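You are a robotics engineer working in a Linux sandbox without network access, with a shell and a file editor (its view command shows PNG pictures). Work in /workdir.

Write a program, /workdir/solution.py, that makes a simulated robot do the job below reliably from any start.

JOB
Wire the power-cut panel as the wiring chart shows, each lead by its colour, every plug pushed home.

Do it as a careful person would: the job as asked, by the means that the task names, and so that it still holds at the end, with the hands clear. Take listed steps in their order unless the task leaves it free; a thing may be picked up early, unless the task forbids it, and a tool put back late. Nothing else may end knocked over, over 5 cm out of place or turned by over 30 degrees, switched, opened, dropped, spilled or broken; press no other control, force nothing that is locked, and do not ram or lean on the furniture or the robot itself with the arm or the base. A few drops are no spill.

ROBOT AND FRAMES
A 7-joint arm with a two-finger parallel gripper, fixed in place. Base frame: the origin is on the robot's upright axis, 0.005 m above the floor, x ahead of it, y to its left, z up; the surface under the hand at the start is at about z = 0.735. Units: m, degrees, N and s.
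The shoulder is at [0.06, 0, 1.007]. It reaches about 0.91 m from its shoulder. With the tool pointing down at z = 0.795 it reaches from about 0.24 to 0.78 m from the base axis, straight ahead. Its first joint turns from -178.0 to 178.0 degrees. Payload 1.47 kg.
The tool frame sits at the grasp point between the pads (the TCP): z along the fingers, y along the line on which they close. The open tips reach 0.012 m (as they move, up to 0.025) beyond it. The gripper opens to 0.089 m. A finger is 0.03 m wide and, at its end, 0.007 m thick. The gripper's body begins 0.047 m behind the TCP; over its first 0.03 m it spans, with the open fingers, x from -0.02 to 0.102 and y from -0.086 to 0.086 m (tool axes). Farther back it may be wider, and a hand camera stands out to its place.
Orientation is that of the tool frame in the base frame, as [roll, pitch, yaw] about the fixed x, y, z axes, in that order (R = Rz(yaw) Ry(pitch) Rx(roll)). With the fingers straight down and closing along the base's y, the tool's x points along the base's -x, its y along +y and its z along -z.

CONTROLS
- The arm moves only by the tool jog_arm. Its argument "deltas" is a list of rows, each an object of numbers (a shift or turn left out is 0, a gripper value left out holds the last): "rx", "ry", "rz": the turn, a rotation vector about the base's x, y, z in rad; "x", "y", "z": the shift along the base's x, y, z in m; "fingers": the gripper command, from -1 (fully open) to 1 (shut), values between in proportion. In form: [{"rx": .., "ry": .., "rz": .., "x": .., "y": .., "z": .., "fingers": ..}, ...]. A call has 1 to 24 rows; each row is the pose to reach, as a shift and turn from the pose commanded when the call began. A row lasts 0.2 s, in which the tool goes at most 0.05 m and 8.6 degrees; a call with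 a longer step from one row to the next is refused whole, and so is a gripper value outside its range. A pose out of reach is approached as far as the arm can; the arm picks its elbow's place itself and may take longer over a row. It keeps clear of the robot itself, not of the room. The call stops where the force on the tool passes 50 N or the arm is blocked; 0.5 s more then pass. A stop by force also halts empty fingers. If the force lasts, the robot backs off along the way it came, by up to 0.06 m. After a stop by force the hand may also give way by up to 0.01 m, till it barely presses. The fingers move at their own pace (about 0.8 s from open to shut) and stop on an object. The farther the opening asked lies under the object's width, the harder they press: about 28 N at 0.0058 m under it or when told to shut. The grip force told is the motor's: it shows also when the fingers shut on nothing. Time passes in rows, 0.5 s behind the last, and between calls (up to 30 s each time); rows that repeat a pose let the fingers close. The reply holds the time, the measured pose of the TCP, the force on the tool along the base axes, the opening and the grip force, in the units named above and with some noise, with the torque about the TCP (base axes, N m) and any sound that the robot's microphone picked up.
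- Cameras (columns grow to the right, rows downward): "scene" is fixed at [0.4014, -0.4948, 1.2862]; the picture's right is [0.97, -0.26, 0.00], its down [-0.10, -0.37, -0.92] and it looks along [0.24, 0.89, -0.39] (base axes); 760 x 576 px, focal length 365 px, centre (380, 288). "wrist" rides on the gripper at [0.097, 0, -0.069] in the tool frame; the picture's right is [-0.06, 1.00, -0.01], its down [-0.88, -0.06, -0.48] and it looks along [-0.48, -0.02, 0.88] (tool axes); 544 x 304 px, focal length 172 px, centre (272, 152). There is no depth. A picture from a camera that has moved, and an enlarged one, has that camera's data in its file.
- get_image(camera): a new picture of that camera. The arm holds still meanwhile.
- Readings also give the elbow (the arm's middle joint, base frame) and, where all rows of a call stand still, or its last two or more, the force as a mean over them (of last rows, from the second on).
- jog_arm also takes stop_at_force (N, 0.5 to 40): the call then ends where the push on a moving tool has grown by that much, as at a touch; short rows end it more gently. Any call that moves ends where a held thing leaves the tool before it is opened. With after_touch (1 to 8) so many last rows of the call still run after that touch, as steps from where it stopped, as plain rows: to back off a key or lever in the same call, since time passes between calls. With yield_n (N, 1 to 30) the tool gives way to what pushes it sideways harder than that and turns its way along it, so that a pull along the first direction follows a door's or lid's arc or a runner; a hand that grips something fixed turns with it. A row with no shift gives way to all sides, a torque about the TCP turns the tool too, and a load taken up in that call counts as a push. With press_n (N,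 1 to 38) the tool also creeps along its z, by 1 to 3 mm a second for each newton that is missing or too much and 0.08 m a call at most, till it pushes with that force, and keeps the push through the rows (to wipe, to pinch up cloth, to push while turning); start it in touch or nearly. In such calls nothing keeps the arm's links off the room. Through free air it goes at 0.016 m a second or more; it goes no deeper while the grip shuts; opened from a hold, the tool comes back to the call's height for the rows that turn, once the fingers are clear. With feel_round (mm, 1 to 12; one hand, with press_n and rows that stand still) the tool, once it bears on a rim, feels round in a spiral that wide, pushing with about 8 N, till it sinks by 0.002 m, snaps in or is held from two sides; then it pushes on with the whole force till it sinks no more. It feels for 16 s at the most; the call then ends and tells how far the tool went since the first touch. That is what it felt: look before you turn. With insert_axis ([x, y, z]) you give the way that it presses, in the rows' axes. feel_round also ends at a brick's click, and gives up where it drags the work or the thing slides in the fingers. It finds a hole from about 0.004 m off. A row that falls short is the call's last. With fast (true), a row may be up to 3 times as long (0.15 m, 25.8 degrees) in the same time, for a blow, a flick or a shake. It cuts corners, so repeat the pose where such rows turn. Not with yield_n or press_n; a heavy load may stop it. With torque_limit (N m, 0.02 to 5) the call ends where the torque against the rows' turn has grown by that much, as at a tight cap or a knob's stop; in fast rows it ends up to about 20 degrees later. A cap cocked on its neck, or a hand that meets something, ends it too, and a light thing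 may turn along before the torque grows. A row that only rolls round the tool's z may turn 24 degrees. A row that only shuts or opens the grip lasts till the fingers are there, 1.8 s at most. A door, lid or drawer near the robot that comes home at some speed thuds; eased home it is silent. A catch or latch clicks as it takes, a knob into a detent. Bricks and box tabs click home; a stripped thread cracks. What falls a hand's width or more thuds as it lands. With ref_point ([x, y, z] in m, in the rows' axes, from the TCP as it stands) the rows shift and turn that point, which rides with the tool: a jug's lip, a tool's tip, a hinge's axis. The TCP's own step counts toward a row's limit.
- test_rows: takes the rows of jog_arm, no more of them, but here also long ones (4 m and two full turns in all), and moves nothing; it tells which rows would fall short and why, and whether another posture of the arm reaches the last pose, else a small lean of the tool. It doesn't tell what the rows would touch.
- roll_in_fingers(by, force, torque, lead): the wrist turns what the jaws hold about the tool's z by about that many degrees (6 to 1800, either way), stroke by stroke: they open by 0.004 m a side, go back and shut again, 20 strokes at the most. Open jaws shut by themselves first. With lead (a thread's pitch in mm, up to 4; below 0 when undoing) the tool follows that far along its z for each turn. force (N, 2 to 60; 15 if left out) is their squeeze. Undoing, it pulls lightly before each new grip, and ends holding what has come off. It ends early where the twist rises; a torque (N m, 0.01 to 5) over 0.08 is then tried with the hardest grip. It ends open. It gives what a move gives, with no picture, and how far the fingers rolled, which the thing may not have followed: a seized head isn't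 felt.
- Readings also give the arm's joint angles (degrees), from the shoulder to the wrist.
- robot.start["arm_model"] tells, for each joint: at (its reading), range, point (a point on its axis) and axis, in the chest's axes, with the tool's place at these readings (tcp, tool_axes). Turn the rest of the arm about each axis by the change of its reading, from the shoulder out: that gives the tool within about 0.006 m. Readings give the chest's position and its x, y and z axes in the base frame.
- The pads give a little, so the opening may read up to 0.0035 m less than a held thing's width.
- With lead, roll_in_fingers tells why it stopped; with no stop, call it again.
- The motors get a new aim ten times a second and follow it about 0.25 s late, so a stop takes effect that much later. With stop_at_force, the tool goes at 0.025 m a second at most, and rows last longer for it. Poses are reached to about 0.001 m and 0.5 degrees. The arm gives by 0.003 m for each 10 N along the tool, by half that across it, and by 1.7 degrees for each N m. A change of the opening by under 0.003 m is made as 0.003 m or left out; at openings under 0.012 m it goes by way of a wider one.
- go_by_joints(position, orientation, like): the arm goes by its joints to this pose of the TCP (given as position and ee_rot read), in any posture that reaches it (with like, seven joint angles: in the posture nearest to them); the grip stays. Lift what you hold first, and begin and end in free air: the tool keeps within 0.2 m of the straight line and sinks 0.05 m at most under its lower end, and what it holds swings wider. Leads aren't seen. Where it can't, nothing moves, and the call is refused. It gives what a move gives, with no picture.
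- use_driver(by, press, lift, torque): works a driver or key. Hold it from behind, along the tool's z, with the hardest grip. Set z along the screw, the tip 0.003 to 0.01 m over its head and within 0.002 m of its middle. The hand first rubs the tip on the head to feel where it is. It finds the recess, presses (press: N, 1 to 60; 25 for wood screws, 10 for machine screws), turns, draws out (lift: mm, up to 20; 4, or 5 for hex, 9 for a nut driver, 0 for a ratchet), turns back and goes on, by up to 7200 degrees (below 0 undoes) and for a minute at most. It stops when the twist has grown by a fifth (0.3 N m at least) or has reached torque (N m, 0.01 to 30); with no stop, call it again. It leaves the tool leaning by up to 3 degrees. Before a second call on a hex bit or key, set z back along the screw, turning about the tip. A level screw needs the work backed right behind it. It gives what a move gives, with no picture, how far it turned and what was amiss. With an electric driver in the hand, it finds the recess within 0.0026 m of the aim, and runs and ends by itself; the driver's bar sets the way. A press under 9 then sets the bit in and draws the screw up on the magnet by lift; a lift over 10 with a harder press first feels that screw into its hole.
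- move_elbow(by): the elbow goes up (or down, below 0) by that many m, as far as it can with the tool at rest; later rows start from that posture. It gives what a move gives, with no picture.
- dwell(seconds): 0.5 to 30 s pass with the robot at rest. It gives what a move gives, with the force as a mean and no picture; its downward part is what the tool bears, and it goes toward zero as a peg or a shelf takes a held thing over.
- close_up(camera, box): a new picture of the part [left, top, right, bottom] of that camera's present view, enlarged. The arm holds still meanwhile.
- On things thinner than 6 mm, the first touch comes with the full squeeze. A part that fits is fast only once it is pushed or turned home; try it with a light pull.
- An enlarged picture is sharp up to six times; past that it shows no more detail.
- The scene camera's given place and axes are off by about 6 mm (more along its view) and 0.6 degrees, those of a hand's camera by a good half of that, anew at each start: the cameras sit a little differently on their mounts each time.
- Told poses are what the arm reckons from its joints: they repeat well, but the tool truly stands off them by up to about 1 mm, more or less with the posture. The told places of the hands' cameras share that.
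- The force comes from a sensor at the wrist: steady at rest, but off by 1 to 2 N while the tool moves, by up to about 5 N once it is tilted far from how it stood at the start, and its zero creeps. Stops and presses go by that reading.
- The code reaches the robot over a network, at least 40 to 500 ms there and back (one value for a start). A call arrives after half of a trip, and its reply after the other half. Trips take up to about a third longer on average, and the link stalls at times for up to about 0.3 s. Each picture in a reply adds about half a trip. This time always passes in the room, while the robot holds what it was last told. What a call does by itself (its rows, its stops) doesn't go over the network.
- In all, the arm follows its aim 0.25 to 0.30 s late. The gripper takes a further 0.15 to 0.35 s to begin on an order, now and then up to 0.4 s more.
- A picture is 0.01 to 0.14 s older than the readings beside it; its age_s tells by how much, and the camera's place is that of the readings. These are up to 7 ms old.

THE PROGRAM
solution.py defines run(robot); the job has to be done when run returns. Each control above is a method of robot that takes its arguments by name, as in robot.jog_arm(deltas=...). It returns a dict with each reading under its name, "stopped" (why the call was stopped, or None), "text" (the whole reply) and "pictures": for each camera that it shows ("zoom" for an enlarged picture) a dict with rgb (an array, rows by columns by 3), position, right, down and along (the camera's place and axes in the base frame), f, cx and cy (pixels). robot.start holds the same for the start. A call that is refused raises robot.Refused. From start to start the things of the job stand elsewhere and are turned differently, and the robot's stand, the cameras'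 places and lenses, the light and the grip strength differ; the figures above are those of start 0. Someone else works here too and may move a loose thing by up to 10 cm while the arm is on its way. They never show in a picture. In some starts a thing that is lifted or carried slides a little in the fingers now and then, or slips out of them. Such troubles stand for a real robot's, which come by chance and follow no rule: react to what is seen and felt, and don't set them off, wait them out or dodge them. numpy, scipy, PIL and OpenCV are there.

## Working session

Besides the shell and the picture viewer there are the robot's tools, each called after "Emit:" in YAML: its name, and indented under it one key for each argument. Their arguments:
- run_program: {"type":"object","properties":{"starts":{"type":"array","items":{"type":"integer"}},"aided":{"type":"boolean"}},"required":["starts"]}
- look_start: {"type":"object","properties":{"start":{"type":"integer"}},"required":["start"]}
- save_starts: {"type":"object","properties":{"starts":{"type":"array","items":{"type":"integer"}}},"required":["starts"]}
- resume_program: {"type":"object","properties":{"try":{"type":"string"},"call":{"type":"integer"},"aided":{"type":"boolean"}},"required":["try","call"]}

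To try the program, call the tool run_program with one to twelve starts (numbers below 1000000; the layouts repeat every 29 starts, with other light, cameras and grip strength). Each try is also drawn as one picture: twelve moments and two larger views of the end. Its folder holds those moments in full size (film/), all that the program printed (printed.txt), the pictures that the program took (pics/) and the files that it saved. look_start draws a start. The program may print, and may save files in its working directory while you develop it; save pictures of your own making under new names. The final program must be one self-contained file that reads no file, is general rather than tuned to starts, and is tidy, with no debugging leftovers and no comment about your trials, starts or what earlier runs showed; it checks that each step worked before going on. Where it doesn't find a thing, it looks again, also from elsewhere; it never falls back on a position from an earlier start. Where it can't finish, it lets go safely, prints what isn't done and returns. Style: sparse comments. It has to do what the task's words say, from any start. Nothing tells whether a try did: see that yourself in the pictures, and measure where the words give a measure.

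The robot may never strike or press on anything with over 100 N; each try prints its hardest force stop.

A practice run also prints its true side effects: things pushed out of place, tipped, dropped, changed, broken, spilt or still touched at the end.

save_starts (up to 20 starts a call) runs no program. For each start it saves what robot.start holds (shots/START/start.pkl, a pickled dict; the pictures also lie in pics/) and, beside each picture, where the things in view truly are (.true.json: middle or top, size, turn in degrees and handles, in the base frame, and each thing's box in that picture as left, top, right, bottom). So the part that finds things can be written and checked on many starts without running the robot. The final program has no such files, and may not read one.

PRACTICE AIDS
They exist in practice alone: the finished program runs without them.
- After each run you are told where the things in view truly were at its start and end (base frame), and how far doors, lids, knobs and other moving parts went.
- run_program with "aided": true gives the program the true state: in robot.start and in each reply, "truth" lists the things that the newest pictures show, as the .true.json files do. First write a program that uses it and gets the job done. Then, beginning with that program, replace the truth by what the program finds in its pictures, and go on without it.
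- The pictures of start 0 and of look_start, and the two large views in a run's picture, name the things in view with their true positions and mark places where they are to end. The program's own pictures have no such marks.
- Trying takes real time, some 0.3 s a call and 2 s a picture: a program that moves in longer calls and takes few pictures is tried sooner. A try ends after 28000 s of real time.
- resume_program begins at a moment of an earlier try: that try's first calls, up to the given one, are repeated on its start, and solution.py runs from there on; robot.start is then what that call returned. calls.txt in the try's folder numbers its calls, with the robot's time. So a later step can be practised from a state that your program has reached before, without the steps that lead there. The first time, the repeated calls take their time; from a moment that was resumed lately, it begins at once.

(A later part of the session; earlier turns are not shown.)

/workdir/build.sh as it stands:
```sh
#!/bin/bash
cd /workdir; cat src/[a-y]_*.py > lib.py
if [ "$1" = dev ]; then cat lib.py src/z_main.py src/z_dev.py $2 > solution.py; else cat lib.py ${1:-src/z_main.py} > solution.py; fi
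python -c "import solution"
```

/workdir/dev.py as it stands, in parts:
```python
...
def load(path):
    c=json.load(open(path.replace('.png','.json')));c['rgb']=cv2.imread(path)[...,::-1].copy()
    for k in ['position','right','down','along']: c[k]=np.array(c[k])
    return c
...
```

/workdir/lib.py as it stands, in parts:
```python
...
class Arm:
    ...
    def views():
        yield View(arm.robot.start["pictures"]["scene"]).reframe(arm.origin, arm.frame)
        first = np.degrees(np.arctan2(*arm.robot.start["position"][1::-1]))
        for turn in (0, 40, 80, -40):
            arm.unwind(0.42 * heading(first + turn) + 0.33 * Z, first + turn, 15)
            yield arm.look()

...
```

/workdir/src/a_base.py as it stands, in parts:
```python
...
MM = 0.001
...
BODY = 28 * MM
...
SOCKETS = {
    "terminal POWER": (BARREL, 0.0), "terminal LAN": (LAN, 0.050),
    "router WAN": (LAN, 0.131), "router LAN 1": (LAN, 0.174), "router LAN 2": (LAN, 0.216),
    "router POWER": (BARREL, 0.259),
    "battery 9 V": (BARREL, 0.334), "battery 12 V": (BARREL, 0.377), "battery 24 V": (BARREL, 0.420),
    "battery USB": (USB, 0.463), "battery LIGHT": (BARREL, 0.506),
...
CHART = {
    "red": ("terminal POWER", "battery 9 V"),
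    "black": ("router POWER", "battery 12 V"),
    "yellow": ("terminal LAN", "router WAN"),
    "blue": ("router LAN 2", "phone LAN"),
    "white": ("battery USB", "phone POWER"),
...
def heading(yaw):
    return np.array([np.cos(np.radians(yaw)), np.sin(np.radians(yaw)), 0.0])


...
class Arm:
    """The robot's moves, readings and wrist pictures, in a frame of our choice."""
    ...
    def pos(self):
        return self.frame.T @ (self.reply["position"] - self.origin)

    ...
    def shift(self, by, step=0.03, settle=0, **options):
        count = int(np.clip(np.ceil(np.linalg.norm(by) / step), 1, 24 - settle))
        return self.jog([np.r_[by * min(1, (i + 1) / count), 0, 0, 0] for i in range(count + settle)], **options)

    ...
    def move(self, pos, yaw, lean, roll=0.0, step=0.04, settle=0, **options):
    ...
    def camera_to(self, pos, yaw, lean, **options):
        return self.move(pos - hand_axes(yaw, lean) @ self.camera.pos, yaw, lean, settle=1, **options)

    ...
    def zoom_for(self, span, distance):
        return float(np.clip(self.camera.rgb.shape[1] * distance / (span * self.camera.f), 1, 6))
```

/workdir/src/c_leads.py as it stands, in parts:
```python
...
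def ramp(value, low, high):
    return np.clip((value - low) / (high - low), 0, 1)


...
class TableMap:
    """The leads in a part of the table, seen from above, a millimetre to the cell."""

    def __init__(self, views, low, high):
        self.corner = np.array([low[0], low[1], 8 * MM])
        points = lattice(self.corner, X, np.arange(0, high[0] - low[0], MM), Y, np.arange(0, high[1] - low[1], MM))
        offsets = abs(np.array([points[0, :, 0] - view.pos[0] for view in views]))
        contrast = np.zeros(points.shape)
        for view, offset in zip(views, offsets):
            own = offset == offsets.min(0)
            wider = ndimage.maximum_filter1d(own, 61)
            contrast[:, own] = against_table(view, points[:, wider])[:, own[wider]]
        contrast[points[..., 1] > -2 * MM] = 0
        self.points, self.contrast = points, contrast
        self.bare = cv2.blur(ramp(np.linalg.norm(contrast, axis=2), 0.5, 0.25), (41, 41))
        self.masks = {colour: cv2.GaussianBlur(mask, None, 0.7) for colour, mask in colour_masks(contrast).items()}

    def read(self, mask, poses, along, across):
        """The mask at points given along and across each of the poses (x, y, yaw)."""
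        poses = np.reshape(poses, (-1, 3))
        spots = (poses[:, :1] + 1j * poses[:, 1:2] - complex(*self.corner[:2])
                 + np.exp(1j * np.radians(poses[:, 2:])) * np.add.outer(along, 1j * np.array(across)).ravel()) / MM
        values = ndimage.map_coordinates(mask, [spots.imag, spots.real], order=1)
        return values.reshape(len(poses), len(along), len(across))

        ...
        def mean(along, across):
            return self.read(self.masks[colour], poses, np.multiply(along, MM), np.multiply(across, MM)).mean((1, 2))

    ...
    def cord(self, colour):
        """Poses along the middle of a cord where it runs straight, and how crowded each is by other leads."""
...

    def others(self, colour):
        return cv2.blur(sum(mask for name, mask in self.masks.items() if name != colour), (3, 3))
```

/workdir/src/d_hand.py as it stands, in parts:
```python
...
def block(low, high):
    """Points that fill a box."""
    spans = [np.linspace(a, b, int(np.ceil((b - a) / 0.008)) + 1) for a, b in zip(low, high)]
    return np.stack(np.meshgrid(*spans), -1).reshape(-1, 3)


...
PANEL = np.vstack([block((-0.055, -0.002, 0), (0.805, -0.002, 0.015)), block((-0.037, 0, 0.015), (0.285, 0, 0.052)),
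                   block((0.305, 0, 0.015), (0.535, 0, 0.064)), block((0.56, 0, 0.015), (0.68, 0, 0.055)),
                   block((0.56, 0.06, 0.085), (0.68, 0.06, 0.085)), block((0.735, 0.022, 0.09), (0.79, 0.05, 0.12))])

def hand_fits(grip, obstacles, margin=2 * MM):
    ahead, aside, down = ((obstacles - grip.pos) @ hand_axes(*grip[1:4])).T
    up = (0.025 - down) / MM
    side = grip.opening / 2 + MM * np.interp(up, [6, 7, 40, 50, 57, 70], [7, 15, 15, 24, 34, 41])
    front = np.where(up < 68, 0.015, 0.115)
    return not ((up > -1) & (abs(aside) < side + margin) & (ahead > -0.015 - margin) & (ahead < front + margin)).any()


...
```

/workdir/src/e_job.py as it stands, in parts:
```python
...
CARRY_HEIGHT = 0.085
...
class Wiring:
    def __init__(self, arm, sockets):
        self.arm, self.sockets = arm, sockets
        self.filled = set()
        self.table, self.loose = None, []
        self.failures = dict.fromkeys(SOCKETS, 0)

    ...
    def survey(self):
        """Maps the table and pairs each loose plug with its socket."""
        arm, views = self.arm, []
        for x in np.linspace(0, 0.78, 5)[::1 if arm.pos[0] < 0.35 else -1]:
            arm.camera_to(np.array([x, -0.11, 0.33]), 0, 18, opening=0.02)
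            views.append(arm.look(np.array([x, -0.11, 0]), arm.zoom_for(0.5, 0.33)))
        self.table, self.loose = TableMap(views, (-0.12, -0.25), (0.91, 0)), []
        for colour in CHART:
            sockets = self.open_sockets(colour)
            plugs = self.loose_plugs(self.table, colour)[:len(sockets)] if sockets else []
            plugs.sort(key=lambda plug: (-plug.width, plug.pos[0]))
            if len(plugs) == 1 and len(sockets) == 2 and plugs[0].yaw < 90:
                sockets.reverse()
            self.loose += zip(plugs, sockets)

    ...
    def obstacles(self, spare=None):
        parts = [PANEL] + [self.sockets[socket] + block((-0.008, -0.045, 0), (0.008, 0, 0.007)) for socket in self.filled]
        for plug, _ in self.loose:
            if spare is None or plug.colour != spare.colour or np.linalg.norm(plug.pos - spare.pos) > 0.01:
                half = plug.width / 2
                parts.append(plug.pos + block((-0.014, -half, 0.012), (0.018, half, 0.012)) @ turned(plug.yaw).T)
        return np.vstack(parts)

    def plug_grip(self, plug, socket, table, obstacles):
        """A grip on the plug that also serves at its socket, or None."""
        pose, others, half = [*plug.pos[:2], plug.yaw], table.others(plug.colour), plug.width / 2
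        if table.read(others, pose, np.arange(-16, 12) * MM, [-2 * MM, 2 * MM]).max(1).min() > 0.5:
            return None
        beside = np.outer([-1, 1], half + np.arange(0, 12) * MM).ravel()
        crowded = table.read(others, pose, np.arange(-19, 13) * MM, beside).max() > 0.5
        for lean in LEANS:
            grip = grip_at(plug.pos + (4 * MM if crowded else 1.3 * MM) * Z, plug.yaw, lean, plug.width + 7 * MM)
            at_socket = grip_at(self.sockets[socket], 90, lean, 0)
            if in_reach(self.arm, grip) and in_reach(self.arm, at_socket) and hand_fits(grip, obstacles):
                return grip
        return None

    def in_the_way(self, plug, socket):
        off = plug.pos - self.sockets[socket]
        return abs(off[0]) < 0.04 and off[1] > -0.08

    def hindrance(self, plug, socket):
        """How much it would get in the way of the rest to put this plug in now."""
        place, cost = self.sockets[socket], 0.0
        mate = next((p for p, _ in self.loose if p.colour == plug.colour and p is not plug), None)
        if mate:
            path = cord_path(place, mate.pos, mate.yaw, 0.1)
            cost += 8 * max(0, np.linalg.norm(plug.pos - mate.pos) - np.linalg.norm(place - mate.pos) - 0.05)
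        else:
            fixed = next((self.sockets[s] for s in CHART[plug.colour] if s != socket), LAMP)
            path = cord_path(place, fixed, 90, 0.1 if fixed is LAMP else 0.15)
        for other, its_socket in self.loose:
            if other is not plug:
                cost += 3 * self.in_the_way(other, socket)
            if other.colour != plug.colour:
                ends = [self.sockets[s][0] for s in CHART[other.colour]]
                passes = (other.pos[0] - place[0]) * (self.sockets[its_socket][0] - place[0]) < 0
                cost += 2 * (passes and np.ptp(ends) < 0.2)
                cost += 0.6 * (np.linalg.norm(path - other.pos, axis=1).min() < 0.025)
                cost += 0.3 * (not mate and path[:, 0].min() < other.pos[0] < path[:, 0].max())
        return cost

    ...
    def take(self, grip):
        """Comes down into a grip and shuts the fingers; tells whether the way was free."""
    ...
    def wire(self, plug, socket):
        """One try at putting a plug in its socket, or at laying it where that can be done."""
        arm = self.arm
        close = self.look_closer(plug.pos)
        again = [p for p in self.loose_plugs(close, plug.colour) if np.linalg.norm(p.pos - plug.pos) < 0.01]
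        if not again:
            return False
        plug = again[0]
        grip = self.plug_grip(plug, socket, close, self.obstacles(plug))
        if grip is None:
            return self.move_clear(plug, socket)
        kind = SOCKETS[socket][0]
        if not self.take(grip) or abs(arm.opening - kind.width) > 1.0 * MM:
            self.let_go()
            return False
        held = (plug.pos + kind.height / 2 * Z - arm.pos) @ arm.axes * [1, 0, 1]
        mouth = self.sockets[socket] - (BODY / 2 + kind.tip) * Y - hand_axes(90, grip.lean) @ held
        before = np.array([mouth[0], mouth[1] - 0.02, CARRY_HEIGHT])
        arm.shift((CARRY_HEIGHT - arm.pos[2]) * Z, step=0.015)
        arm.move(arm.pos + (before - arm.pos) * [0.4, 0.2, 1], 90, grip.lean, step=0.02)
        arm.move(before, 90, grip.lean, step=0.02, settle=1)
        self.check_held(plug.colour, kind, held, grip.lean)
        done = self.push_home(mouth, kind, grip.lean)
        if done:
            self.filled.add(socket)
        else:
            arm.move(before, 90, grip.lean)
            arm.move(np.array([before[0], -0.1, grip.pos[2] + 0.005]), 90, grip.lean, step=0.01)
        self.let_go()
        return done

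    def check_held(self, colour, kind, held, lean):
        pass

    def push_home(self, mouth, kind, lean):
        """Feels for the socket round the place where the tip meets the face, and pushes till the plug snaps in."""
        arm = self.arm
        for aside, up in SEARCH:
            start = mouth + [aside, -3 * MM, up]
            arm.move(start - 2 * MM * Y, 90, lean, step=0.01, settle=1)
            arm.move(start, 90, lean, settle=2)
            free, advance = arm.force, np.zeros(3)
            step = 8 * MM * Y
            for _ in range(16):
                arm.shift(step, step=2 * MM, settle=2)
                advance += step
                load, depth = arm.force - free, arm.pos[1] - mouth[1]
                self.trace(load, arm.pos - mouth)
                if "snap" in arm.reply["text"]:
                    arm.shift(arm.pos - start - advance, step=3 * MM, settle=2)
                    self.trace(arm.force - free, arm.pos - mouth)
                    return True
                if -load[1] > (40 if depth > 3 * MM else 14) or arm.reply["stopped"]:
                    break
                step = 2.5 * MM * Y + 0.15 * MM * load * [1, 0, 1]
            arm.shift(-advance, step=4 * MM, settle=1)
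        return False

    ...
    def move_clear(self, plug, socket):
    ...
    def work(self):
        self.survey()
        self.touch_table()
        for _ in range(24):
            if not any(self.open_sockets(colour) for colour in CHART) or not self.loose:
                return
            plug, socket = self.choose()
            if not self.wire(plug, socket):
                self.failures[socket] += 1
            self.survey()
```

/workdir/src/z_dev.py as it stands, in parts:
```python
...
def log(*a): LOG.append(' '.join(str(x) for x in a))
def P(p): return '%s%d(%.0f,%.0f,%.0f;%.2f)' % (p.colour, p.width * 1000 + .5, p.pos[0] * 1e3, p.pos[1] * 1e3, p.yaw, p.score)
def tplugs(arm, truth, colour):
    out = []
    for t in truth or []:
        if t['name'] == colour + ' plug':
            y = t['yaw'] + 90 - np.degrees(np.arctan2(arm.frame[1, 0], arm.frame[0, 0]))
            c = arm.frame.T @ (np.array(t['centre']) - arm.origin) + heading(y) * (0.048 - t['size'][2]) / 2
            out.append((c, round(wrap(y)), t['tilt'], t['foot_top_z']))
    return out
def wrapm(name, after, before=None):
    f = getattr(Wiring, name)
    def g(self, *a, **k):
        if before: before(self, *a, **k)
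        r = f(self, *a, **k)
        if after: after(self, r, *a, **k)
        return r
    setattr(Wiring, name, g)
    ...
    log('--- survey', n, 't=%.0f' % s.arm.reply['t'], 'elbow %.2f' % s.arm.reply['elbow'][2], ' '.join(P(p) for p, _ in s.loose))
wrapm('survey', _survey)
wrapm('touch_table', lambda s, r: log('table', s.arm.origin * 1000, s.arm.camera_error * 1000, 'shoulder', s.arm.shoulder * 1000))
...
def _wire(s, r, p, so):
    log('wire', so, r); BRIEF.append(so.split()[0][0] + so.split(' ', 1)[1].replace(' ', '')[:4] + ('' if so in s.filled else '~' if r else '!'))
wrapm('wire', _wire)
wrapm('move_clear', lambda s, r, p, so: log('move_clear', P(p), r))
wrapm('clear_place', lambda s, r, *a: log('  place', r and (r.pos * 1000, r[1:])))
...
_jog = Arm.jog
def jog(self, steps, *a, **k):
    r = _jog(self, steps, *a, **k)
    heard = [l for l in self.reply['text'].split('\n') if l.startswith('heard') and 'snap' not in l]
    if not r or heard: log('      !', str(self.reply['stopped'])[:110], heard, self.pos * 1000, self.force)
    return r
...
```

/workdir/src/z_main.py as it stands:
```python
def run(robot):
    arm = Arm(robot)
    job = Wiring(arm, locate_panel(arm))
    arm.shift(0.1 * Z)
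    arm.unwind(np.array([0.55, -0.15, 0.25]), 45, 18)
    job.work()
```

View /workdir/runs/014_start0/maps0.png

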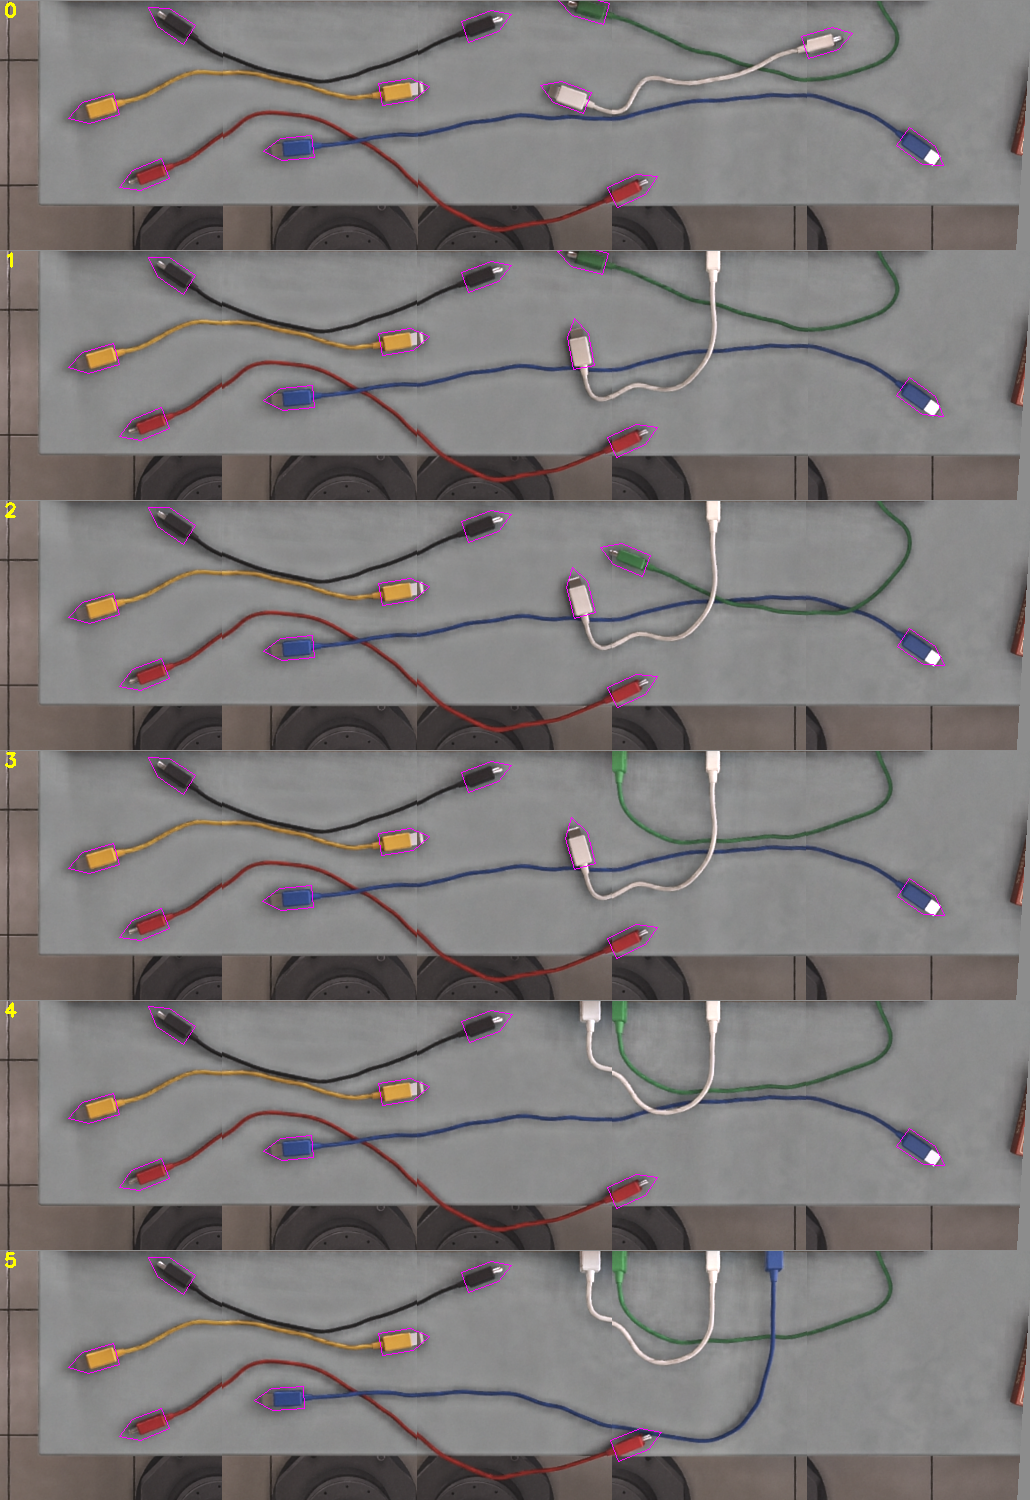

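View /workdir/pics/m1.png

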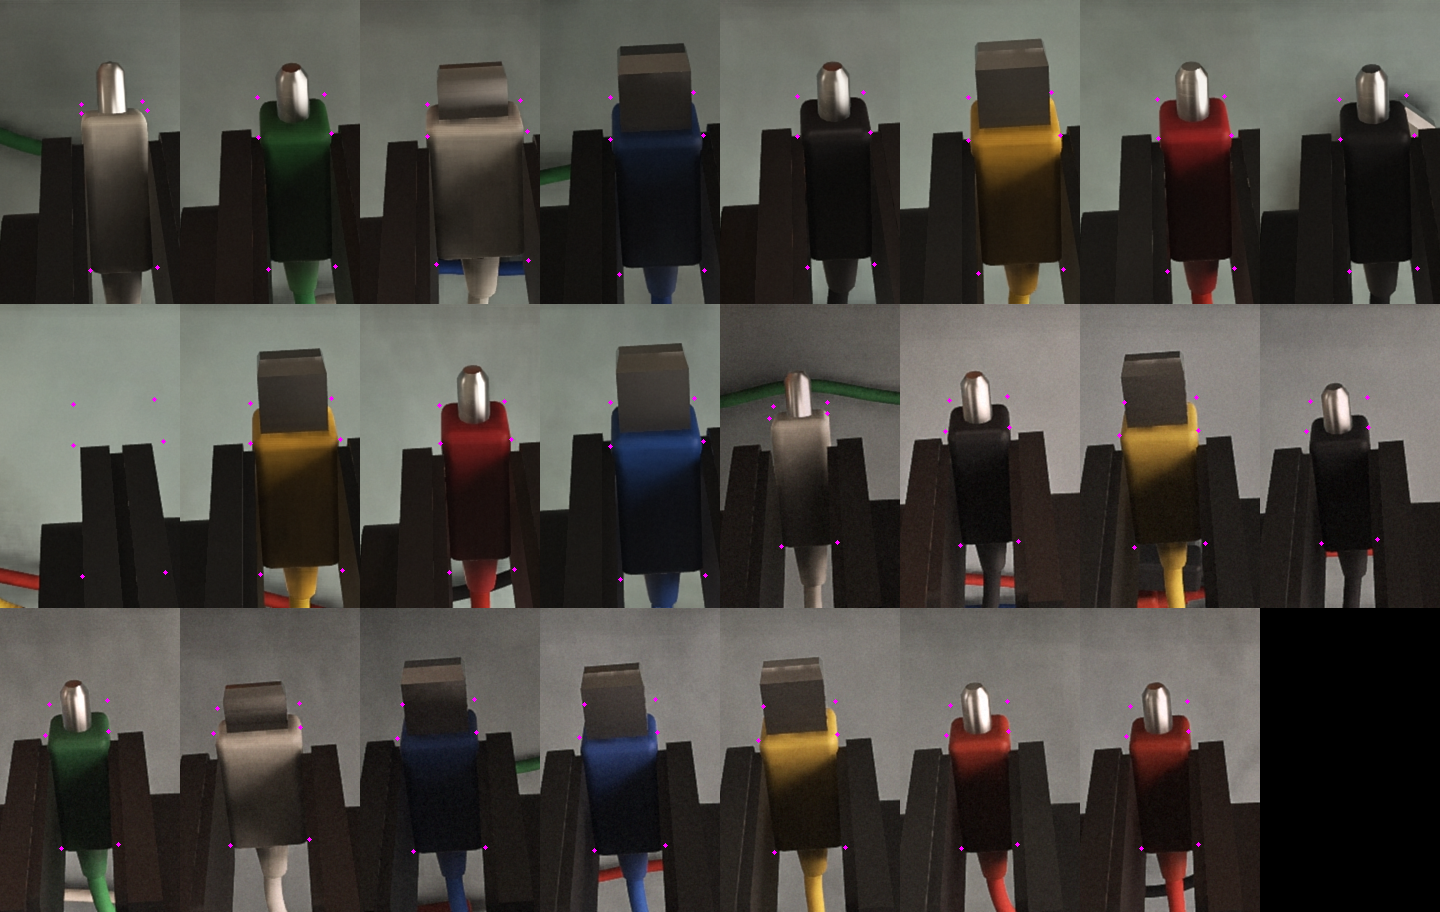

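```bash
cd /workdir && python - <<'E'
import re
s=open('src/c_leads.py').read()
s=s.replace('''    def __init__(self, views, low, high):
        self.corner = np.array([low[0], low[1], 8 * MM])''','''    def __init__(self, views, low, high, height=8 * MM):
        self.corner = np.array([low[0], low[1], height])''')
s=s.replace('''    def others(self, colour):
        return cv2.blur(sum(mask for name, mask in self.masks.items() if name != colour), (3, 3))
''','''    def others(self, colour):
        return cv2.blur(sum(mask for name, mask in self.masks.items() if name != colour), (3, 3))

    def covered(self, plug):
        """Whether another cord runs over the plug."""
        pose, along, across = [*plug.pos[:2], plug.yaw], np.arange(-26, 32) * MM, np.arange(-9, 10, 3) * MM
        return any(self.read(mask, pose, along, across).max(1).min() > 0.5
                   for colour, mask in self.masks.items() if colour != plug.colour)


def plug_gap(view, place, kind, colour):
    """How far a plug of this colour stands out from the socket at this place, or None if there is none."""
    patch = TableMap([view], place - [0.08, 0.1, 0], place + 0.08 * X, place[2] - kind.height / 2 + MM)
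    inner, out = kind.width / 2 - 1.5 * MM, np.arange(16, 50, 0.25) * MM
    profile = patch.read(patch.masks[colour], [*place[:2], -90], out, [-inner, inner])[0].mean(1)
    length = out[(profile < 0.5).argmax()]
    return length - BODY if length > BODY - 6 * MM else None
''')
open('src/c_leads.py','w').write(s)

s=open('src/e_job.py').read()
s=s.replace('''        arm, views = self.arm, []
        for x in np.linspace(0, 0.78, 5)[::1 if arm.pos[0] < 0.35 else -1]:
            arm.camera_to(np.array([x, -0.11, 0.33]), 0, 18, opening=0.02)
            views.append(arm.look(np.array([x, -0.11, 0]), arm.zoom_for(0.5, 0.33)))
        self.table, self.loose = TableMap(views, (-0.12, -0.25), (0.91, 0)), []
        for colour in CHART:
''','''        arm, views = self.arm, []
        for x in (0.02, 0.25, 0.48, 0.71)[::1 if arm.pos[0] < 0.35 else -1]:
            arm.camera_to(np.array([x, -0.11, 0.39]), 90, 14, opening=0.02)
            views.append(arm.look(np.array([x, -0.115, 0]), arm.zoom_for(0.55, 0.39)))
        self.table, self.loose = TableMap(views, (-0.12, -0.25), (0.91, 0)), []
        for colour in CHART:
            for socket in CHART[colour]:
                place = self.sockets[socket]
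                nearest = min(views, key=lambda view: abs(view.pos[0] - place[0]))
                self.gaps[socket] = plug_gap(nearest, place, SOCKETS[socket][0], colour)
''')
s=s.replace("self.filled = set()\n","self.filled, self.gaps = set(), {}\n")
s=s.replace('''        parts = [PANEL] + [self.sockets[socket] + block((-0.008, -0.045, 0), (0.008, 0, 0.007)) for socket in self.filled]
''','''        parts = [PANEL] + [self.sockets[socket] + SEATED for socket in self.filled]
''')
s=s.replace('''        if table.read(others, pose, np.arange(-16, 12) * MM, [-2 * MM, 2 * MM]).max(1).min() > 0.5:
''','''        if table.covered(plug):
''')
s=s.replace('''        off = plug.pos - self.sockets[socket]
        return abs(off[0]) < 0.04 and off[1] > -0.08
''','''        """Whether the cord from this socket would run over the plug."""
        off = plug.pos + 3 * MM * heading(plug.yaw) - self.sockets[socket]
        return abs(off[0]) < 0.035 and off[1] > -0.105
''')
s=s.replace('''        for other, its_socket in self.loose:
            if other is not plug:
''','''        cost -= 2 * ramp(plug.pos[1], -0.175, -0.2)
        for other, its_socket in self.loose:
            if other is not plug:
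''')
s=s.replace('''        grip = self.plug_grip(plug, socket, close, self.obstacles(plug))
        if grip is None:
''','''        grip = self.plug_grip(plug, socket, close, self.obstacles(plug))
        if grip is None or self.failures[socket] % 3 == 2:
            self.failures[socket] += grip is not None
''')
s=s.replace('''        arm.shift((CARRY_HEIGHT - arm.pos[2]) * Z, step=0.015)
        arm.move(arm.pos + (before - arm.pos) * [0.4, 0.2, 1], 90, grip.lean, step=0.02)
        arm.move(before, 90, grip.lean, step=0.02, settle=1)
        self.check_held(plug.colour, kind, held, grip.lean)
        done = self.push_home(mouth, kind, grip.lean)
        if done:
            self.filled.add(socket)
        else:
''','''        carried = (arm.shift((CARRY_HEIGHT - arm.pos[2]) * Z, step=0.012)
                   and arm.move(arm.pos + (before - arm.pos) * [0.4, 0.2, 1], 90, grip.lean, step=0.02)
                   and arm.move(before, 90, grip.lean, step=0.02, settle=1) and self.holds(kind))
        done = carried and self.check_held(plug.colour, kind, held, grip.lean) and self.push_home(mouth, kind, grip.lean)
        if done:
            self.filled.add(socket)
        elif self.holds(kind):
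''')
s=s.replace('''        if not self.take(grip) or abs(arm.opening - kind.width) > 1.0 * MM:
''','''        if not self.take(grip) or not self.holds(kind):
''')
s=s.replace('''    def check_held(self, colour, kind, held, lean):
        pass
''','''    def holds(self, kind):
        return abs(self.arm.opening - kind.width) < MM

    def check_held(self, colour, kind, held, lean):
        return True
''')
s=s.replace('''                if -load[1] > (40 if depth > 3 * MM else 14) or arm.reply["stopped"]:
                    break
                step = 2.5 * MM * Y + 0.15 * MM * load * [1, 0, 1]
            arm.shift(-advance, step=4 * MM, settle=1)
''','''                slipped = depth > kind.tip + 4 * MM or not self.holds(kind)
                if -load[1] > (40 if depth > 3 * MM else 14) or arm.reply["stopped"] or slipped:
                    break
                step = 2.5 * MM * Y + 0.15 * MM * load * [1, 0, 1]
            arm.shift(-advance, step=4 * MM, settle=1)
            if slipped:
                break
''')
s=s.replace('''            if not self.wire(plug, socket):
                self.failures[socket] += 1
''','''            blocking = [task for task in self.loose if task[0] is not plug and self.in_the_way(task[0], socket)
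                        and self.failures[task[1]] < 2]
            if blocking:
                plug, socket = blocking[0]
                self.failures[socket] += 1
                self.move_clear(plug, socket)
            elif not self.wire(plug, socket):
                self.failures[socket] += 1
''')
s=s.replace("for _ in range(24):\n            if not any","for _ in range(30):\n            if not any")
open('src/e_job.py','w').write(s)

s=open('src/d_hand.py').read()
s=s.replace('''

def hand_fits''','''# A plug in its socket, with the stiff start of its cord.
SEATED = np.vstack([block((-0.008, -0.03, 0), (0.008, 0, 0.007)), block((-0.002, -0.07, 0), (0.002, -0.03, 0))])


def hand_fits''')
open('src/d_hand.py','w').write(s)

s=open('src/z_main.py').read()
s=s.replace("45, 18","90, 14")
open('src/z_main.py','w').write(s)

s=open('src/z_dev.py').read()
s=s.replace("wrapm('survey', _survey)","""    log('    gaps', ' '.join('%s%s=%s' % (k.replace(' ', '_'), '' if k in s.filled else '(open)', g and round(g * 1000, 1)) for k, g in s.gaps.items() if g is not None or k in s.filled))
    if n == 0:
        v = s.arm.look(np.array([0.35, 0.2, 0.1]), 1.8); cv2.imwrite('chart.png', v.rgb[..., ::-1])
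    DATA['surveys'].append(dict(views=VIEWS[-5:-1] if n == 0 else VIEWS[-4:], filled=set(s.filled), sockets=s.sockets, shoulder=s.arm.shoulder, call=CALLS[0],
        truth={c: tplugs(s.arm, s.arm.reply.get('truth'), c) for c in CHART}))
VIEWS = []; CALLS = [0]; DATA['surveys'] = []
_look = Arm.look
def look(self, *a, **k):
    v = _look(self, *a, **k); VIEWS.append(dict(v.__dict__, rgb=v.rgb.astype(np.uint8))); CALLS[0] += 1
    return v
Arm.look = look
wrapm('survey', _survey)""")
s=s.replace("    r = _jog(self, steps, *a, **k)\n","    r = _jog(self, steps, *a, **k); CALLS[0] += 1\n")
s=s.replace("wrapm('move_clear', lambda s, r, p, so: log('move_clear', P(p), r))","wrapm('move_clear', lambda s, r, p, so: (log('move_clear', P(p), r), BRIEF.append('[' + p.colour + ('' if r else '!') + ']')))")
s=s.replace("BRIEF.append(so.split()[0][0] + so.split(' ', 1)[1].replace(' ', '')[:4] + ('' if so in s.filled else '~' if r else '!'))","BRIEF.append(str(len(s.filled)) if so in s.filled else '' if r else p.colour + '!')")
open('src/z_dev.py','w').write(s)
E
./build.sh dev; head -c 1500 runs/014_start0/calls.txt; cat runs/014_start0/printed.txt | head -20; df -h /workdir | tail -1; du -sh runs/014_start0
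```

```text
1 3.8 s go_by_joints
2 3.9 s get_image
3 8.9 s jog_arm
4 9.1 s close_up
5 10.6 s jog_arm
6 10.7 s close_up
7 12.3 s jog_arm
8 12.4 s close_up
9 13.9 s jog_arm
10 14.0 s close_up
11 15.7 s jog_arm
12 15.9 s close_up
13 17.4 s jog_arm
14 17.5 s close_up
15 21.1 s jog_arm
16 21.2 s close_up
17 23.5 s jog_arm
18 23.7 s close_up
19 27.2 s jog_arm
20 27.4 s close_up
21 28.9 s jog_arm
22 29.0 s close_up
23 30.5 s jog_arm
24 30.7 s close_up
25 32.2 s jog_arm
26 32.3 s close_up
27 34.0 s jog_arm
28 34.2 s close_up
29 35.9 s jog_arm
30 36.0 s close_up
31 42.5 s jog_arm
32 46.0 s go_by_joints
33 48.2 s jog_arm
34 48.4 s close_up
35 50.5 s jog_arm
36 50.6 s close_up
37 52.5 s jog_arm
38 52.7 s close_up
39 54.6 s jog_arm
40 54.8 s close_up
41 56.7 s jog_arm
42 56.8 s close_up
43 61.0 s jog_arm
44 62.5 s jog_arm
45 66.4 s jog_arm
46 67.9 s jog_arm
47 71.0 s jog_arm
48 71.1 s close_up
49 74.1 s jog_arm
50 75.3 s jog_arm
51 78.4 s jog_arm
52 80.7 s jog_arm
53 82.2 s jog_arm
54 85.1 s jog_arm
55 86.6 s jog_arm
56 86.7 s close_up
57 86.9 s get_image
58 88.5 s jog_arm
59 89.7 s jog_arm
60 91.6 s jog_arm
61 93.1 s jog_arm
62 94.6 s jog_arm
63 96.2 s jog_arm
64 97.7 s jog_arm
65 99.2 s jog_arm
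66 101.0 s jog_arm
67 102.3 s jog_arm
68 103.4 s jog_arm
69 107.1 s jog_arm
70 107.2 s close_up
71 109.2 s jog_arm
72 109.3 s close_up
73 111.2 s jog_arm
74 111.4 s close_up
75 113.5 s jog_arm
76 113.6 s close_up
77 115.6 s jog_arm
78 115.7 s close_up
79 120.9 s jog_arm
80 121.0 s close_up
81 124.1 s jog_arpPOWE bLIGH~ bLIGH bUSB pLAN b12V~ b12V tLAN tPOWE rPOWE rWAN! rWAN! rWAN b9V rLAN2
/dev/vda        252G  2.0G   80G   3% /
44M	runs/014_start0
```

Emit:
run_program:
  starts: [2,3,4,5,6,7,8,9]
  aided: true

```text
start 2: the program ran to its end; ended at 728 s after 468 calls; force stops 0; side effects: none; picture: runs/015_start2/film.png
truly, at the start (base frame, m): red lead middle [0.419, 0.216, 0.738]; red plug middle [0.207, 0.36, 0.742], turned 77.0 degrees; red plug middle [0.599, 0.022, 0.742], turned -137.0 degrees; black lead middle [0.402, 0.339, 0.738]; black plug middle [0.285, 0.451, 0.742], turned 46.0 degrees; black plug middle [0.519, 0.227, 0.742], turned -134.0 degrees; yellow lead middle [0.373, 0.393, 0.74]; yellow plug middle [0.288, 0.505, 0.742], turned 76.0 degrees; yellow plug middle [0.428, 0.251, 0.742], turned -154.0 degrees; blue lead middle [0.556, 0.021, 0.738]; blue plug middle [0.338, 0.243, 0.742], turned 35.0 degrees; blue plug middle [0.797, -0.147, 0.742], turned -90.0 degrees; white lead middle [0.612, 0.017, 0.739]; white plug middle [0.522, 0.118, 0.741], turned 49.0 degrees; white plug middle [0.691, -0.094, 0.742], turned -137.0 degrees; green lead middle [0.679, 0.015, 0.74]
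truly, at the end (base frame, m): red lead middle [0.315, 0.324, 0.749]; red plug middle [0.288, 0.526, 0.769], turned -48.0 degrees; red plug middle [0.508, 0.275, 0.77], turned -49.0 degrees; black lead middle [0.429, 0.24, 0.754]; black plug middle [0.458, 0.332, 0.77], turned -50.0 degrees; black plug middle [0.536, 0.243, 0.769], turned -49.0 degrees; yellow lead middle [0.285, 0.405, 0.756]; yellow plug middle [0.321, 0.49, 0.77], turned -49.0 degrees; yellow plug middle [0.375, 0.429, 0.77], turned -49.0 degrees; blue lead middle [0.481, 0.118, 0.746]; blue plug middle [0.431, 0.365, 0.769], turned -49.0 degrees; blue plug middle [0.717, 0.041, 0.77], turned -49.0 degrees; white lead middle [0.585, 0.083, 0.763]; white plug middle [0.593, 0.178, 0.77], turned -49.0 degrees; white plug middle [0.678, 0.081, 0.77], turned -48.0 degrees; green lead middle [0.678, 0.002, 0.746]
[ WARN:0@51.958] global loadsave.cpp:1063 imwrite_ Unsupported depth image for selected encoder is fallbacked to CV_8U.
1 2 3 [black]  4 [yellow]  5 6 7 8 9 [yellow!] yellow! [yellow]  10 11

start 3: the program ran to its end; ended at 1175 s after 743 calls; force stops 1, the hardest at 60 N; side effects: none; picture: runs/015_start3/film.png
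truly, at the start (base frame, m): red lead middle [0.533, 0.129, 0.751]; red plug middle [0.385, 0.351, 0.755], turned 32.0 degrees; red plug middle [0.676, -0.092, 0.755], turned -129.0 degrees; black lead middle [0.487, 0.274, 0.751]; black plug middle [0.396, 0.405, 0.755], turned 22.0 degrees; black plug middle [0.578, 0.152, 0.755], turned -176.0 degrees; yellow lead middle [0.416, 0.318, 0.751]; yellow plug middle [0.328, 0.443, 0.755], turned 35.0 degrees; yellow plug middle [0.504, 0.192, 0.755], turned -144.0 degrees; blue lead middle [0.503, 0.097, 0.751]; blue plug middle [0.317, 0.334, 0.755], turned 50.0 degrees; blue plug middle [0.686, -0.147, 0.755], turned -128.0 degrees; white lead middle [0.786, -0.067, 0.753]; white plug middle [0.725, 0.054, 0.754], turned 29.0 degrees; white plug middle [0.859, -0.181, 0.755], turned -137.0 degrees; green lead middle [0.785, -0.057, 0.753]
truly, at the end (base frame, m): red lead middle [0.423, 0.281, 0.762]; red plug middle [0.605, 0.222, 0.782], turned -52.0 degrees; black lead middle [0.531, 0.182, 0.767]; black plug middle [0.56, 0.283, 0.784], turned -53.0 degrees; black plug middle [0.63, 0.188, 0.782], turned -54.0 degrees; yellow lead middle [0.394, 0.369, 0.77]; yellow plug middle [0.485, 0.387, 0.783], turned -53.0 degrees; blue lead middle [0.559, 0.085, 0.76]; blue plug middle [0.536, 0.318, 0.782], turned -53.0 degrees; blue plug middle [0.794, -0.028, 0.783], turned -54.0 degrees; white lead middle [0.639, -0.018, 0.773]; white plug middle [0.547, 0.037, 0.757], turned 21.0 degrees; white plug middle [0.758, 0.016, 0.783], turned -56.0 degrees; green lead middle [0.753, -0.051, 0.758]; green plug middle [0.708, 0.085, 0.783], turned -54.0 degrees; rooibos sampler middle [0.938, -0.376, 0.758], turned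 54.0 degrees
[ WARN:0@47.522] global loadsave.cpp:1063 imwrite_ Unsupported depth image for selected encoder is fallbacked to CV_8U.
1 2 [red]  red! [red]  [yellow] [green] [green] [white]  white! [white]  [white]  3 4 5 [green]  [green]  6 7 [red]  [red]  8 [yellow!] 9 [yellow]  10 11

start 4: the program ran to its end; ended at 783 s after 456 calls; force stops 0; side effects: none; picture: runs/015_start4/film.png
truly, at the start (base frame, m): red lead middle [0.279, 0.352, 0.739]; red plug middle [0.059, 0.503, 0.743], turned 56.0 degrees; red plug middle [0.5, 0.202, 0.743], turned -124.0 degrees; black lead middle [0.289, 0.399, 0.739]; black plug middle [0.15, 0.47, 0.743], turned 73.0 degrees; black plug middle [0.399, 0.284, 0.743], turned -143.0 degrees; yellow lead middle [0.197, 0.48, 0.74]; yellow plug middle [0.082, 0.576, 0.743], turned 33.0 degrees; yellow plug middle [0.338, 0.424, 0.743], turned -111.0 degrees; blue lead middle [0.367, 0.234, 0.739]; blue plug middle [0.105, 0.39, 0.743], turned 61.0 degrees; blue plug middle [0.621, 0.109, 0.743], turned -74.0 degrees; white lead middle [0.596, 0.193, 0.741]; white plug middle [0.517, 0.298, 0.742], turned 32.0 degrees; white plug middle [0.707, 0.122, 0.743], turned -117.0 degrees; green lead middle [0.58, 0.214, 0.741]
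truly, at the end (base frame, m): red lead middle [0.187, 0.42, 0.749]; red plug middle [0.11, 0.611, 0.77], turned -35.0 degrees; red plug middle [0.383, 0.419, 0.771], turned -35.0 degrees; black lead middle [0.32, 0.36, 0.755]; black plug middle [0.322, 0.462, 0.771], turned -35.0 degrees; black plug middle [0.418, 0.394, 0.771], turned -35.0 degrees; yellow lead middle [0.14, 0.489, 0.759]; yellow plug middle [0.152, 0.583, 0.771], turned -35.0 degrees; yellow plug middle [0.218, 0.537, 0.771], turned -35.0 degrees; blue lead middle [0.398, 0.257, 0.749]; blue plug middle [0.288, 0.488, 0.771], turned -35.0 degrees; blue plug middle [0.64, 0.238, 0.771], turned -36.0 degrees; white lead middle [0.502, 0.249, 0.76]; white plug middle [0.488, 0.343, 0.771], turned -35.0 degrees; white plug middle [0.593, 0.269, 0.771], turned -36.0 degrees; green lead middle [0.592, 0.194, 0.748]
[ WARN:0@54.666] global loadsave.cpp:1063 imwrite_ Unsupported depth image for selected encoder is fallbacked to CV_8U.
1 2 3 [black!] black! 4 [black!] black! 5 6 7 8 [black]  [black]  9 10 11

start 5: the program ran to its end; ended at 672 s after 451 calls; force stops 0; side effects: none; picture: runs/015_start5/film.png
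truly, at the start (base frame, m): red lead middle [0.422, 0.235, 0.748]; red plug middle [0.257, 0.445, 0.75], turned 37.0 degrees; red plug middle [0.598, 0.034, 0.753], turned -136.0 degrees; black lead middle [0.43, 0.36, 0.747]; black plug middle [0.357, 0.488, 0.75], turned 41.0 degrees; black plug middle [0.486, 0.215, 0.75], turned -167.0 degrees; yellow lead middle [0.326, 0.427, 0.747]; yellow plug middle [0.238, 0.541, 0.751], turned 25.0 degrees; yellow plug middle [0.395, 0.295, 0.751], turned -157.0 degrees; blue lead middle [0.507, 0.105, 0.747]; blue plug middle [0.287, 0.335, 0.751], turned 44.0 degrees; blue plug middle [0.727, -0.125, 0.751], turned -136.0 degrees; white lead middle [0.601, 0.043, 0.747]; white plug middle [0.532, 0.157, 0.749], turned 25.0 degrees; white plug middle [0.706, -0.037, 0.75], turned -114.0 degrees; green lead middle [0.694, 0.038, 0.748]
truly, at the end (base frame, m): red lead middle [0.339, 0.353, 0.758]; red plug middle [0.318, 0.557, 0.778], turned -50.0 degrees; red plug middle [0.53, 0.298, 0.779], turned -51.0 degrees; black lead middle [0.457, 0.256, 0.762]; black plug middle [0.482, 0.356, 0.778], turned -51.0 degrees; black plug middle [0.557, 0.265, 0.778], turned -51.0 degrees; yellow lead middle [0.325, 0.426, 0.763]; yellow plug middle [0.351, 0.519, 0.778], turned -51.0 degrees; yellow plug middle [0.402, 0.457, 0.778], turned -50.0 degrees; blue lead middle [0.498, 0.143, 0.756]; blue plug middle [0.456, 0.391, 0.778], turned -50.0 degrees; blue plug middle [0.731, 0.057, 0.779], turned -51.0 degrees; white lead middle [0.602, 0.102, 0.77]; white plug middle [0.612, 0.199, 0.779], turned -50.0 degrees; white plug middle [0.694, 0.099, 0.778], turned -51.0 degrees; green lead middle [0.687, 0.021, 0.755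]
[ WARN:0@49.804] global loadsave.cpp:1063 imwrite_ Unsupported depth image for selected encoder is fallbacked to CV_8U.
1 2 3 4 [yellow]  5 red! 6 7 8 9 10 11

start 6: the program ran to its end; ended at 1695 s after 873 calls; force stops 0; side effects: none; picture: runs/015_start6/film.png
truly, at the start (base frame, m): red lead middle [0.436, 0.17, 0.751]; red plug middle [0.294, 0.395, 0.754], turned 32.0 degrees; red plug middle [0.579, -0.055, 0.754], turned -148.0 degrees; black lead middle [0.409, 0.346, 0.751]; black plug middle [0.356, 0.496, 0.754], turned 20.0 degrees; black plug middle [0.473, 0.201, 0.754], turned -162.0 degrees; yellow lead middle [0.343, 0.388, 0.751]; yellow plug middle [0.269, 0.509, 0.755], turned 57.0 degrees; yellow plug middle [0.407, 0.251, 0.755], turned -149.0 degrees; blue lead middle [0.477, 0.024, 0.751]; blue plug middle [0.289, 0.28, 0.755], turned 35.0 degrees; blue plug middle [0.678, -0.209, 0.755], turned -107.0 degrees; white lead middle [0.581, -0.016, 0.751]; white plug middle [0.5, 0.091, 0.753], turned 38.0 degrees; white plug middle [0.629, -0.137, 0.754], turned -180.0 degrees; green lead middle [0.637, -0.019, 0.752]
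truly, at the end (base frame, m): red lead middle [0.335, 0.281, 0.758]; red plug middle [0.305, 0.497, 0.756], turned -37.0 degrees; red plug middle [0.507, 0.251, 0.782], turned 138.0 degrees; black lead middle [0.431, 0.213, 0.772]; black plug middle [0.467, 0.315, 0.783], turned -58.0 degrees; black plug middle [0.528, 0.213, 0.782], turned -56.0 degrees; yellow lead middle [0.312, 0.413, 0.766]; yellow plug middle [0.358, 0.494, 0.782], turned -58.0 degrees; yellow plug middle [0.401, 0.425, 0.782], turned -58.0 degrees; blue lead middle [0.449, 0.107, 0.761]; blue plug middle [0.446, 0.352, 0.782], turned -58.0 degrees; blue plug middle [0.673, -0.015, 0.782], turned -59.0 degrees; white lead middle [0.548, 0.049, 0.773]; white plug middle [0.574, 0.141, 0.783], turned -58.0 degrees; white plug middle [0.641, 0.031, 0.782], turned -58.0 degrees; green lead middle [0.625, -0.045, 0.758]
[ WARN:0@63.681] global loadsave.cpp:1063 imwrite_ Unsupported depth image for selected encoder is fallbacked to CV_8U.
1 2 3 4 [green]  5 6 [red]  black! [yellow!] yellow! [black]  [black]  7 8 9 red! 10 [red!] red! [red!] red! [red!] red! [red!] red! [red!] red! [red!] red! [red!] red! [red!] red! [red!] red! [red!] red! [red!] red! [red!] red! [red!] red!

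start 7: the program ran to its end; ended at 648 s after 424 calls; force stops 0; side effects: none; picture: runs/015_start7/film.png
truly, at the start (base frame, m): red lead middle [0.378, 0.387, 0.736]; red plug middle [0.161, 0.518, 0.739], turned 63.0 degrees; red plug middle [0.573, 0.243, 0.739], turned -96.0 degrees; black lead middle [0.242, 0.513, 0.736]; black plug middle [0.141, 0.626, 0.739], turned 22.0 degrees; black plug middle [0.39, 0.471, 0.739], turned -92.0 degrees; yellow lead middle [0.167, 0.443, 0.736]; yellow plug middle [0.041, 0.531, 0.74], turned 55.0 degrees; yellow plug middle [0.294, 0.357, 0.74], turned -124.0 degrees; blue lead middle [0.391, 0.312, 0.736]; blue plug middle [0.104, 0.442, 0.74], turned 79.0 degrees; blue plug middle [0.666, 0.152, 0.74], turned -120.0 degrees; white lead middle [0.642, 0.208, 0.736]; white plug middle [0.559, 0.307, 0.738], turned 28.0 degrees; white plug middle [0.76, 0.159, 0.739], turned -110.0 degrees; green lead middle [0.629, 0.304, 0.737]
truly, at the end (base frame, m): red lead middle [0.202, 0.474, 0.746]; red plug middle [0.4, 0.481, 0.767], turned -32.0 degrees; black lead middle [0.342, 0.418, 0.751]; black plug middle [0.337, 0.521, 0.767], turned -33.0 degrees; black plug middle [0.436, 0.458, 0.767], turned -32.0 degrees; yellow lead middle [0.155, 0.541, 0.751]; blue lead middle [0.416, 0.322, 0.745]; blue plug middle [0.301, 0.546, 0.768], turned -33.0 degrees; blue plug middle [0.665, 0.313, 0.767], turned -33.0 degrees; white lead middle [0.527, 0.319, 0.753]; white plug middle [0.509, 0.411, 0.768], turned -32.0 degrees; white plug middle [0.617, 0.341, 0.767], turned -32.0 degrees; green lead middle [0.62, 0.267, 0.742]; green plug middle [0.545, 0.388, 0.767], turned -32.0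 degrees; rooibos sampler middle [0.959, 0.088, 0.742], turned -6.0 degrees
[ WARN:0@50.983] global loadsave.cpp:1063 imwrite_ Unsupported depth image for selected encoder is fallbacked to CV_8U.
1 2 3 4 [green]  5 6 7 8 9 10 [blue]  11

start 8: the program ran to its end; ended at 898 s after 588 calls; force stops 0; side effects: none; picture: runs/015_start8/film.png
truly, at the start (base frame, m): red lead middle [0.322, 0.397, 0.734]; red plug middle [0.105, 0.499, 0.737], turned 101.0 degrees; red plug middle [0.524, 0.233, 0.737], turned -124.0 degrees; black lead middle [0.327, 0.509, 0.734]; black plug middle [0.212, 0.601, 0.737], turned 49.0 degrees; black plug middle [0.458, 0.429, 0.737], turned -131.0 degrees; yellow lead middle [0.213, 0.546, 0.734]; yellow plug middle [0.108, 0.659, 0.738], turned 39.0 degrees; yellow plug middle [0.326, 0.443, 0.738], turned -133.0 degrees; blue lead middle [0.486, 0.315, 0.734]; blue plug middle [0.213, 0.471, 0.738], turned 53.0 degrees; blue plug middle [0.779, 0.202, 0.738], turned -131.0 degrees; white lead middle [0.662, 0.25, 0.736]; white plug middle [0.561, 0.325, 0.736], turned 70.0 degrees; white plug middle [0.72, 0.131, 0.737], turned -162.0 degrees; green lead middle [0.634, 0.32, 0.735]
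truly, at the end (base frame, m): red lead middle [0.199, 0.481, 0.744]; red plug middle [0.119, 0.667, 0.765], turned -32.0 degrees; red plug middle [0.4, 0.487, 0.765], turned -33.0 degrees; black lead middle [0.334, 0.433, 0.749]; black plug middle [0.337, 0.527, 0.766], turned -33.0 degrees; black plug middle [0.436, 0.464, 0.765], turned -33.0 degrees; yellow lead middle [0.151, 0.549, 0.752]; yellow plug middle [0.162, 0.642, 0.765], turned -33.0 degrees; yellow plug middle [0.23, 0.598, 0.765], turned -32.0 degrees; blue lead middle [0.423, 0.326, 0.742]; blue plug middle [0.302, 0.552, 0.765], turned -32.0 degrees; blue plug middle [0.666, 0.319, 0.765], turned -33.0 degrees; white lead middle [0.528, 0.322, 0.757]; white plug middle [0.509, 0.417, 0.765], turned -33.0 degrees; white plug middle [0.617, 0.347, 0.765], turned -33.0 degrees; green lead middle [0.622, 0.27, 0.741]
[ WARN:0@48.565] global loadsave.cpp:1063 imwrite_ Unsupported depth image for selected encoder is fallbacked to CV_8U.
[yellow]  1 [black]  2 3 [black]  4 5 6 7 8 9 [green]  [green]  [green]  [green]  [green]  [green]  [green]  10 11

start 9: the program ran to its end; ended at 1065 s after 730 calls; force stops 0; side effects: none; picture: runs/015_start9/film.png
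truly, at the start (base frame, m): red lead middle [0.332, 0.446, 0.754]; red plug middle [0.146, 0.583, 0.754], turned 64.0 degrees; red plug middle [0.469, 0.239, 0.754], turned -125.0 degrees; black lead middle [0.308, 0.469, 0.751]; black plug middle [0.203, 0.59, 0.754], turned 38.0 degrees; black plug middle [0.423, 0.357, 0.754], turned -128.0 degrees; yellow lead middle [0.279, 0.552, 0.751]; yellow plug middle [0.167, 0.651, 0.754], turned 60.0 degrees; yellow plug middle [0.406, 0.476, 0.754], turned -108.0 degrees; blue lead middle [0.383, 0.354, 0.75]; blue plug middle [0.13, 0.512, 0.754], turned 93.0 degrees; blue plug middle [0.634, 0.175, 0.754], turned -133.0 degrees; white lead middle [0.613, 0.254, 0.752]; white plug middle [0.498, 0.321, 0.753], turned 54.0 degrees; white plug middle [0.743, 0.231, 0.754], turned -88.0 degrees; green lead middle [0.652, 0.262, 0.752]
truly, at the end (base frame, m): red lead middle [0.235, 0.486, 0.762]; red plug middle [0.431, 0.478, 0.781], turned -37.0 degrees; black lead middle [0.366, 0.423, 0.766]; black plug middle [0.372, 0.523, 0.782], turned -37.0 degrees; black plug middle [0.466, 0.452, 0.781], turned -36.0 degrees; yellow lead middle [0.234, 0.551, 0.771]; blue lead middle [0.419, 0.33, 0.755]; blue plug middle [0.284, 0.515, 0.759], turned -53.0 degrees; blue plug middle [0.685, 0.293, 0.782], turned -39.0 degrees; white lead middle [0.551, 0.305, 0.773]; white plug middle [0.536, 0.402, 0.782], turned -37.0 degrees; white plug middle [0.639, 0.324, 0.782], turned -37.0 degrees; green lead middle [0.639, 0.249, 0.758]; green plug middle [0.57, 0.376, 0.782], turned -36.0 degrees; rooibos sampler middle [0.909, 0.015, 0.756], turned 4.0 degrees
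[ WARN:0@49.371] global loadsave.cpp:1063 imwrite_ Unsupported depth image for selected encoder is fallbacked to CV_8U.
1 [white]  white! 2 3 4 5 [red] [yellow]  6 7 8 [black] 9 10 [blue]  blue! blue! [blue]  blue! blue! [blue!] blue! blue! [blue!] blue! blue! [blue!] blue! blue! [blue!] blue! blue! [blue!] blue!
```

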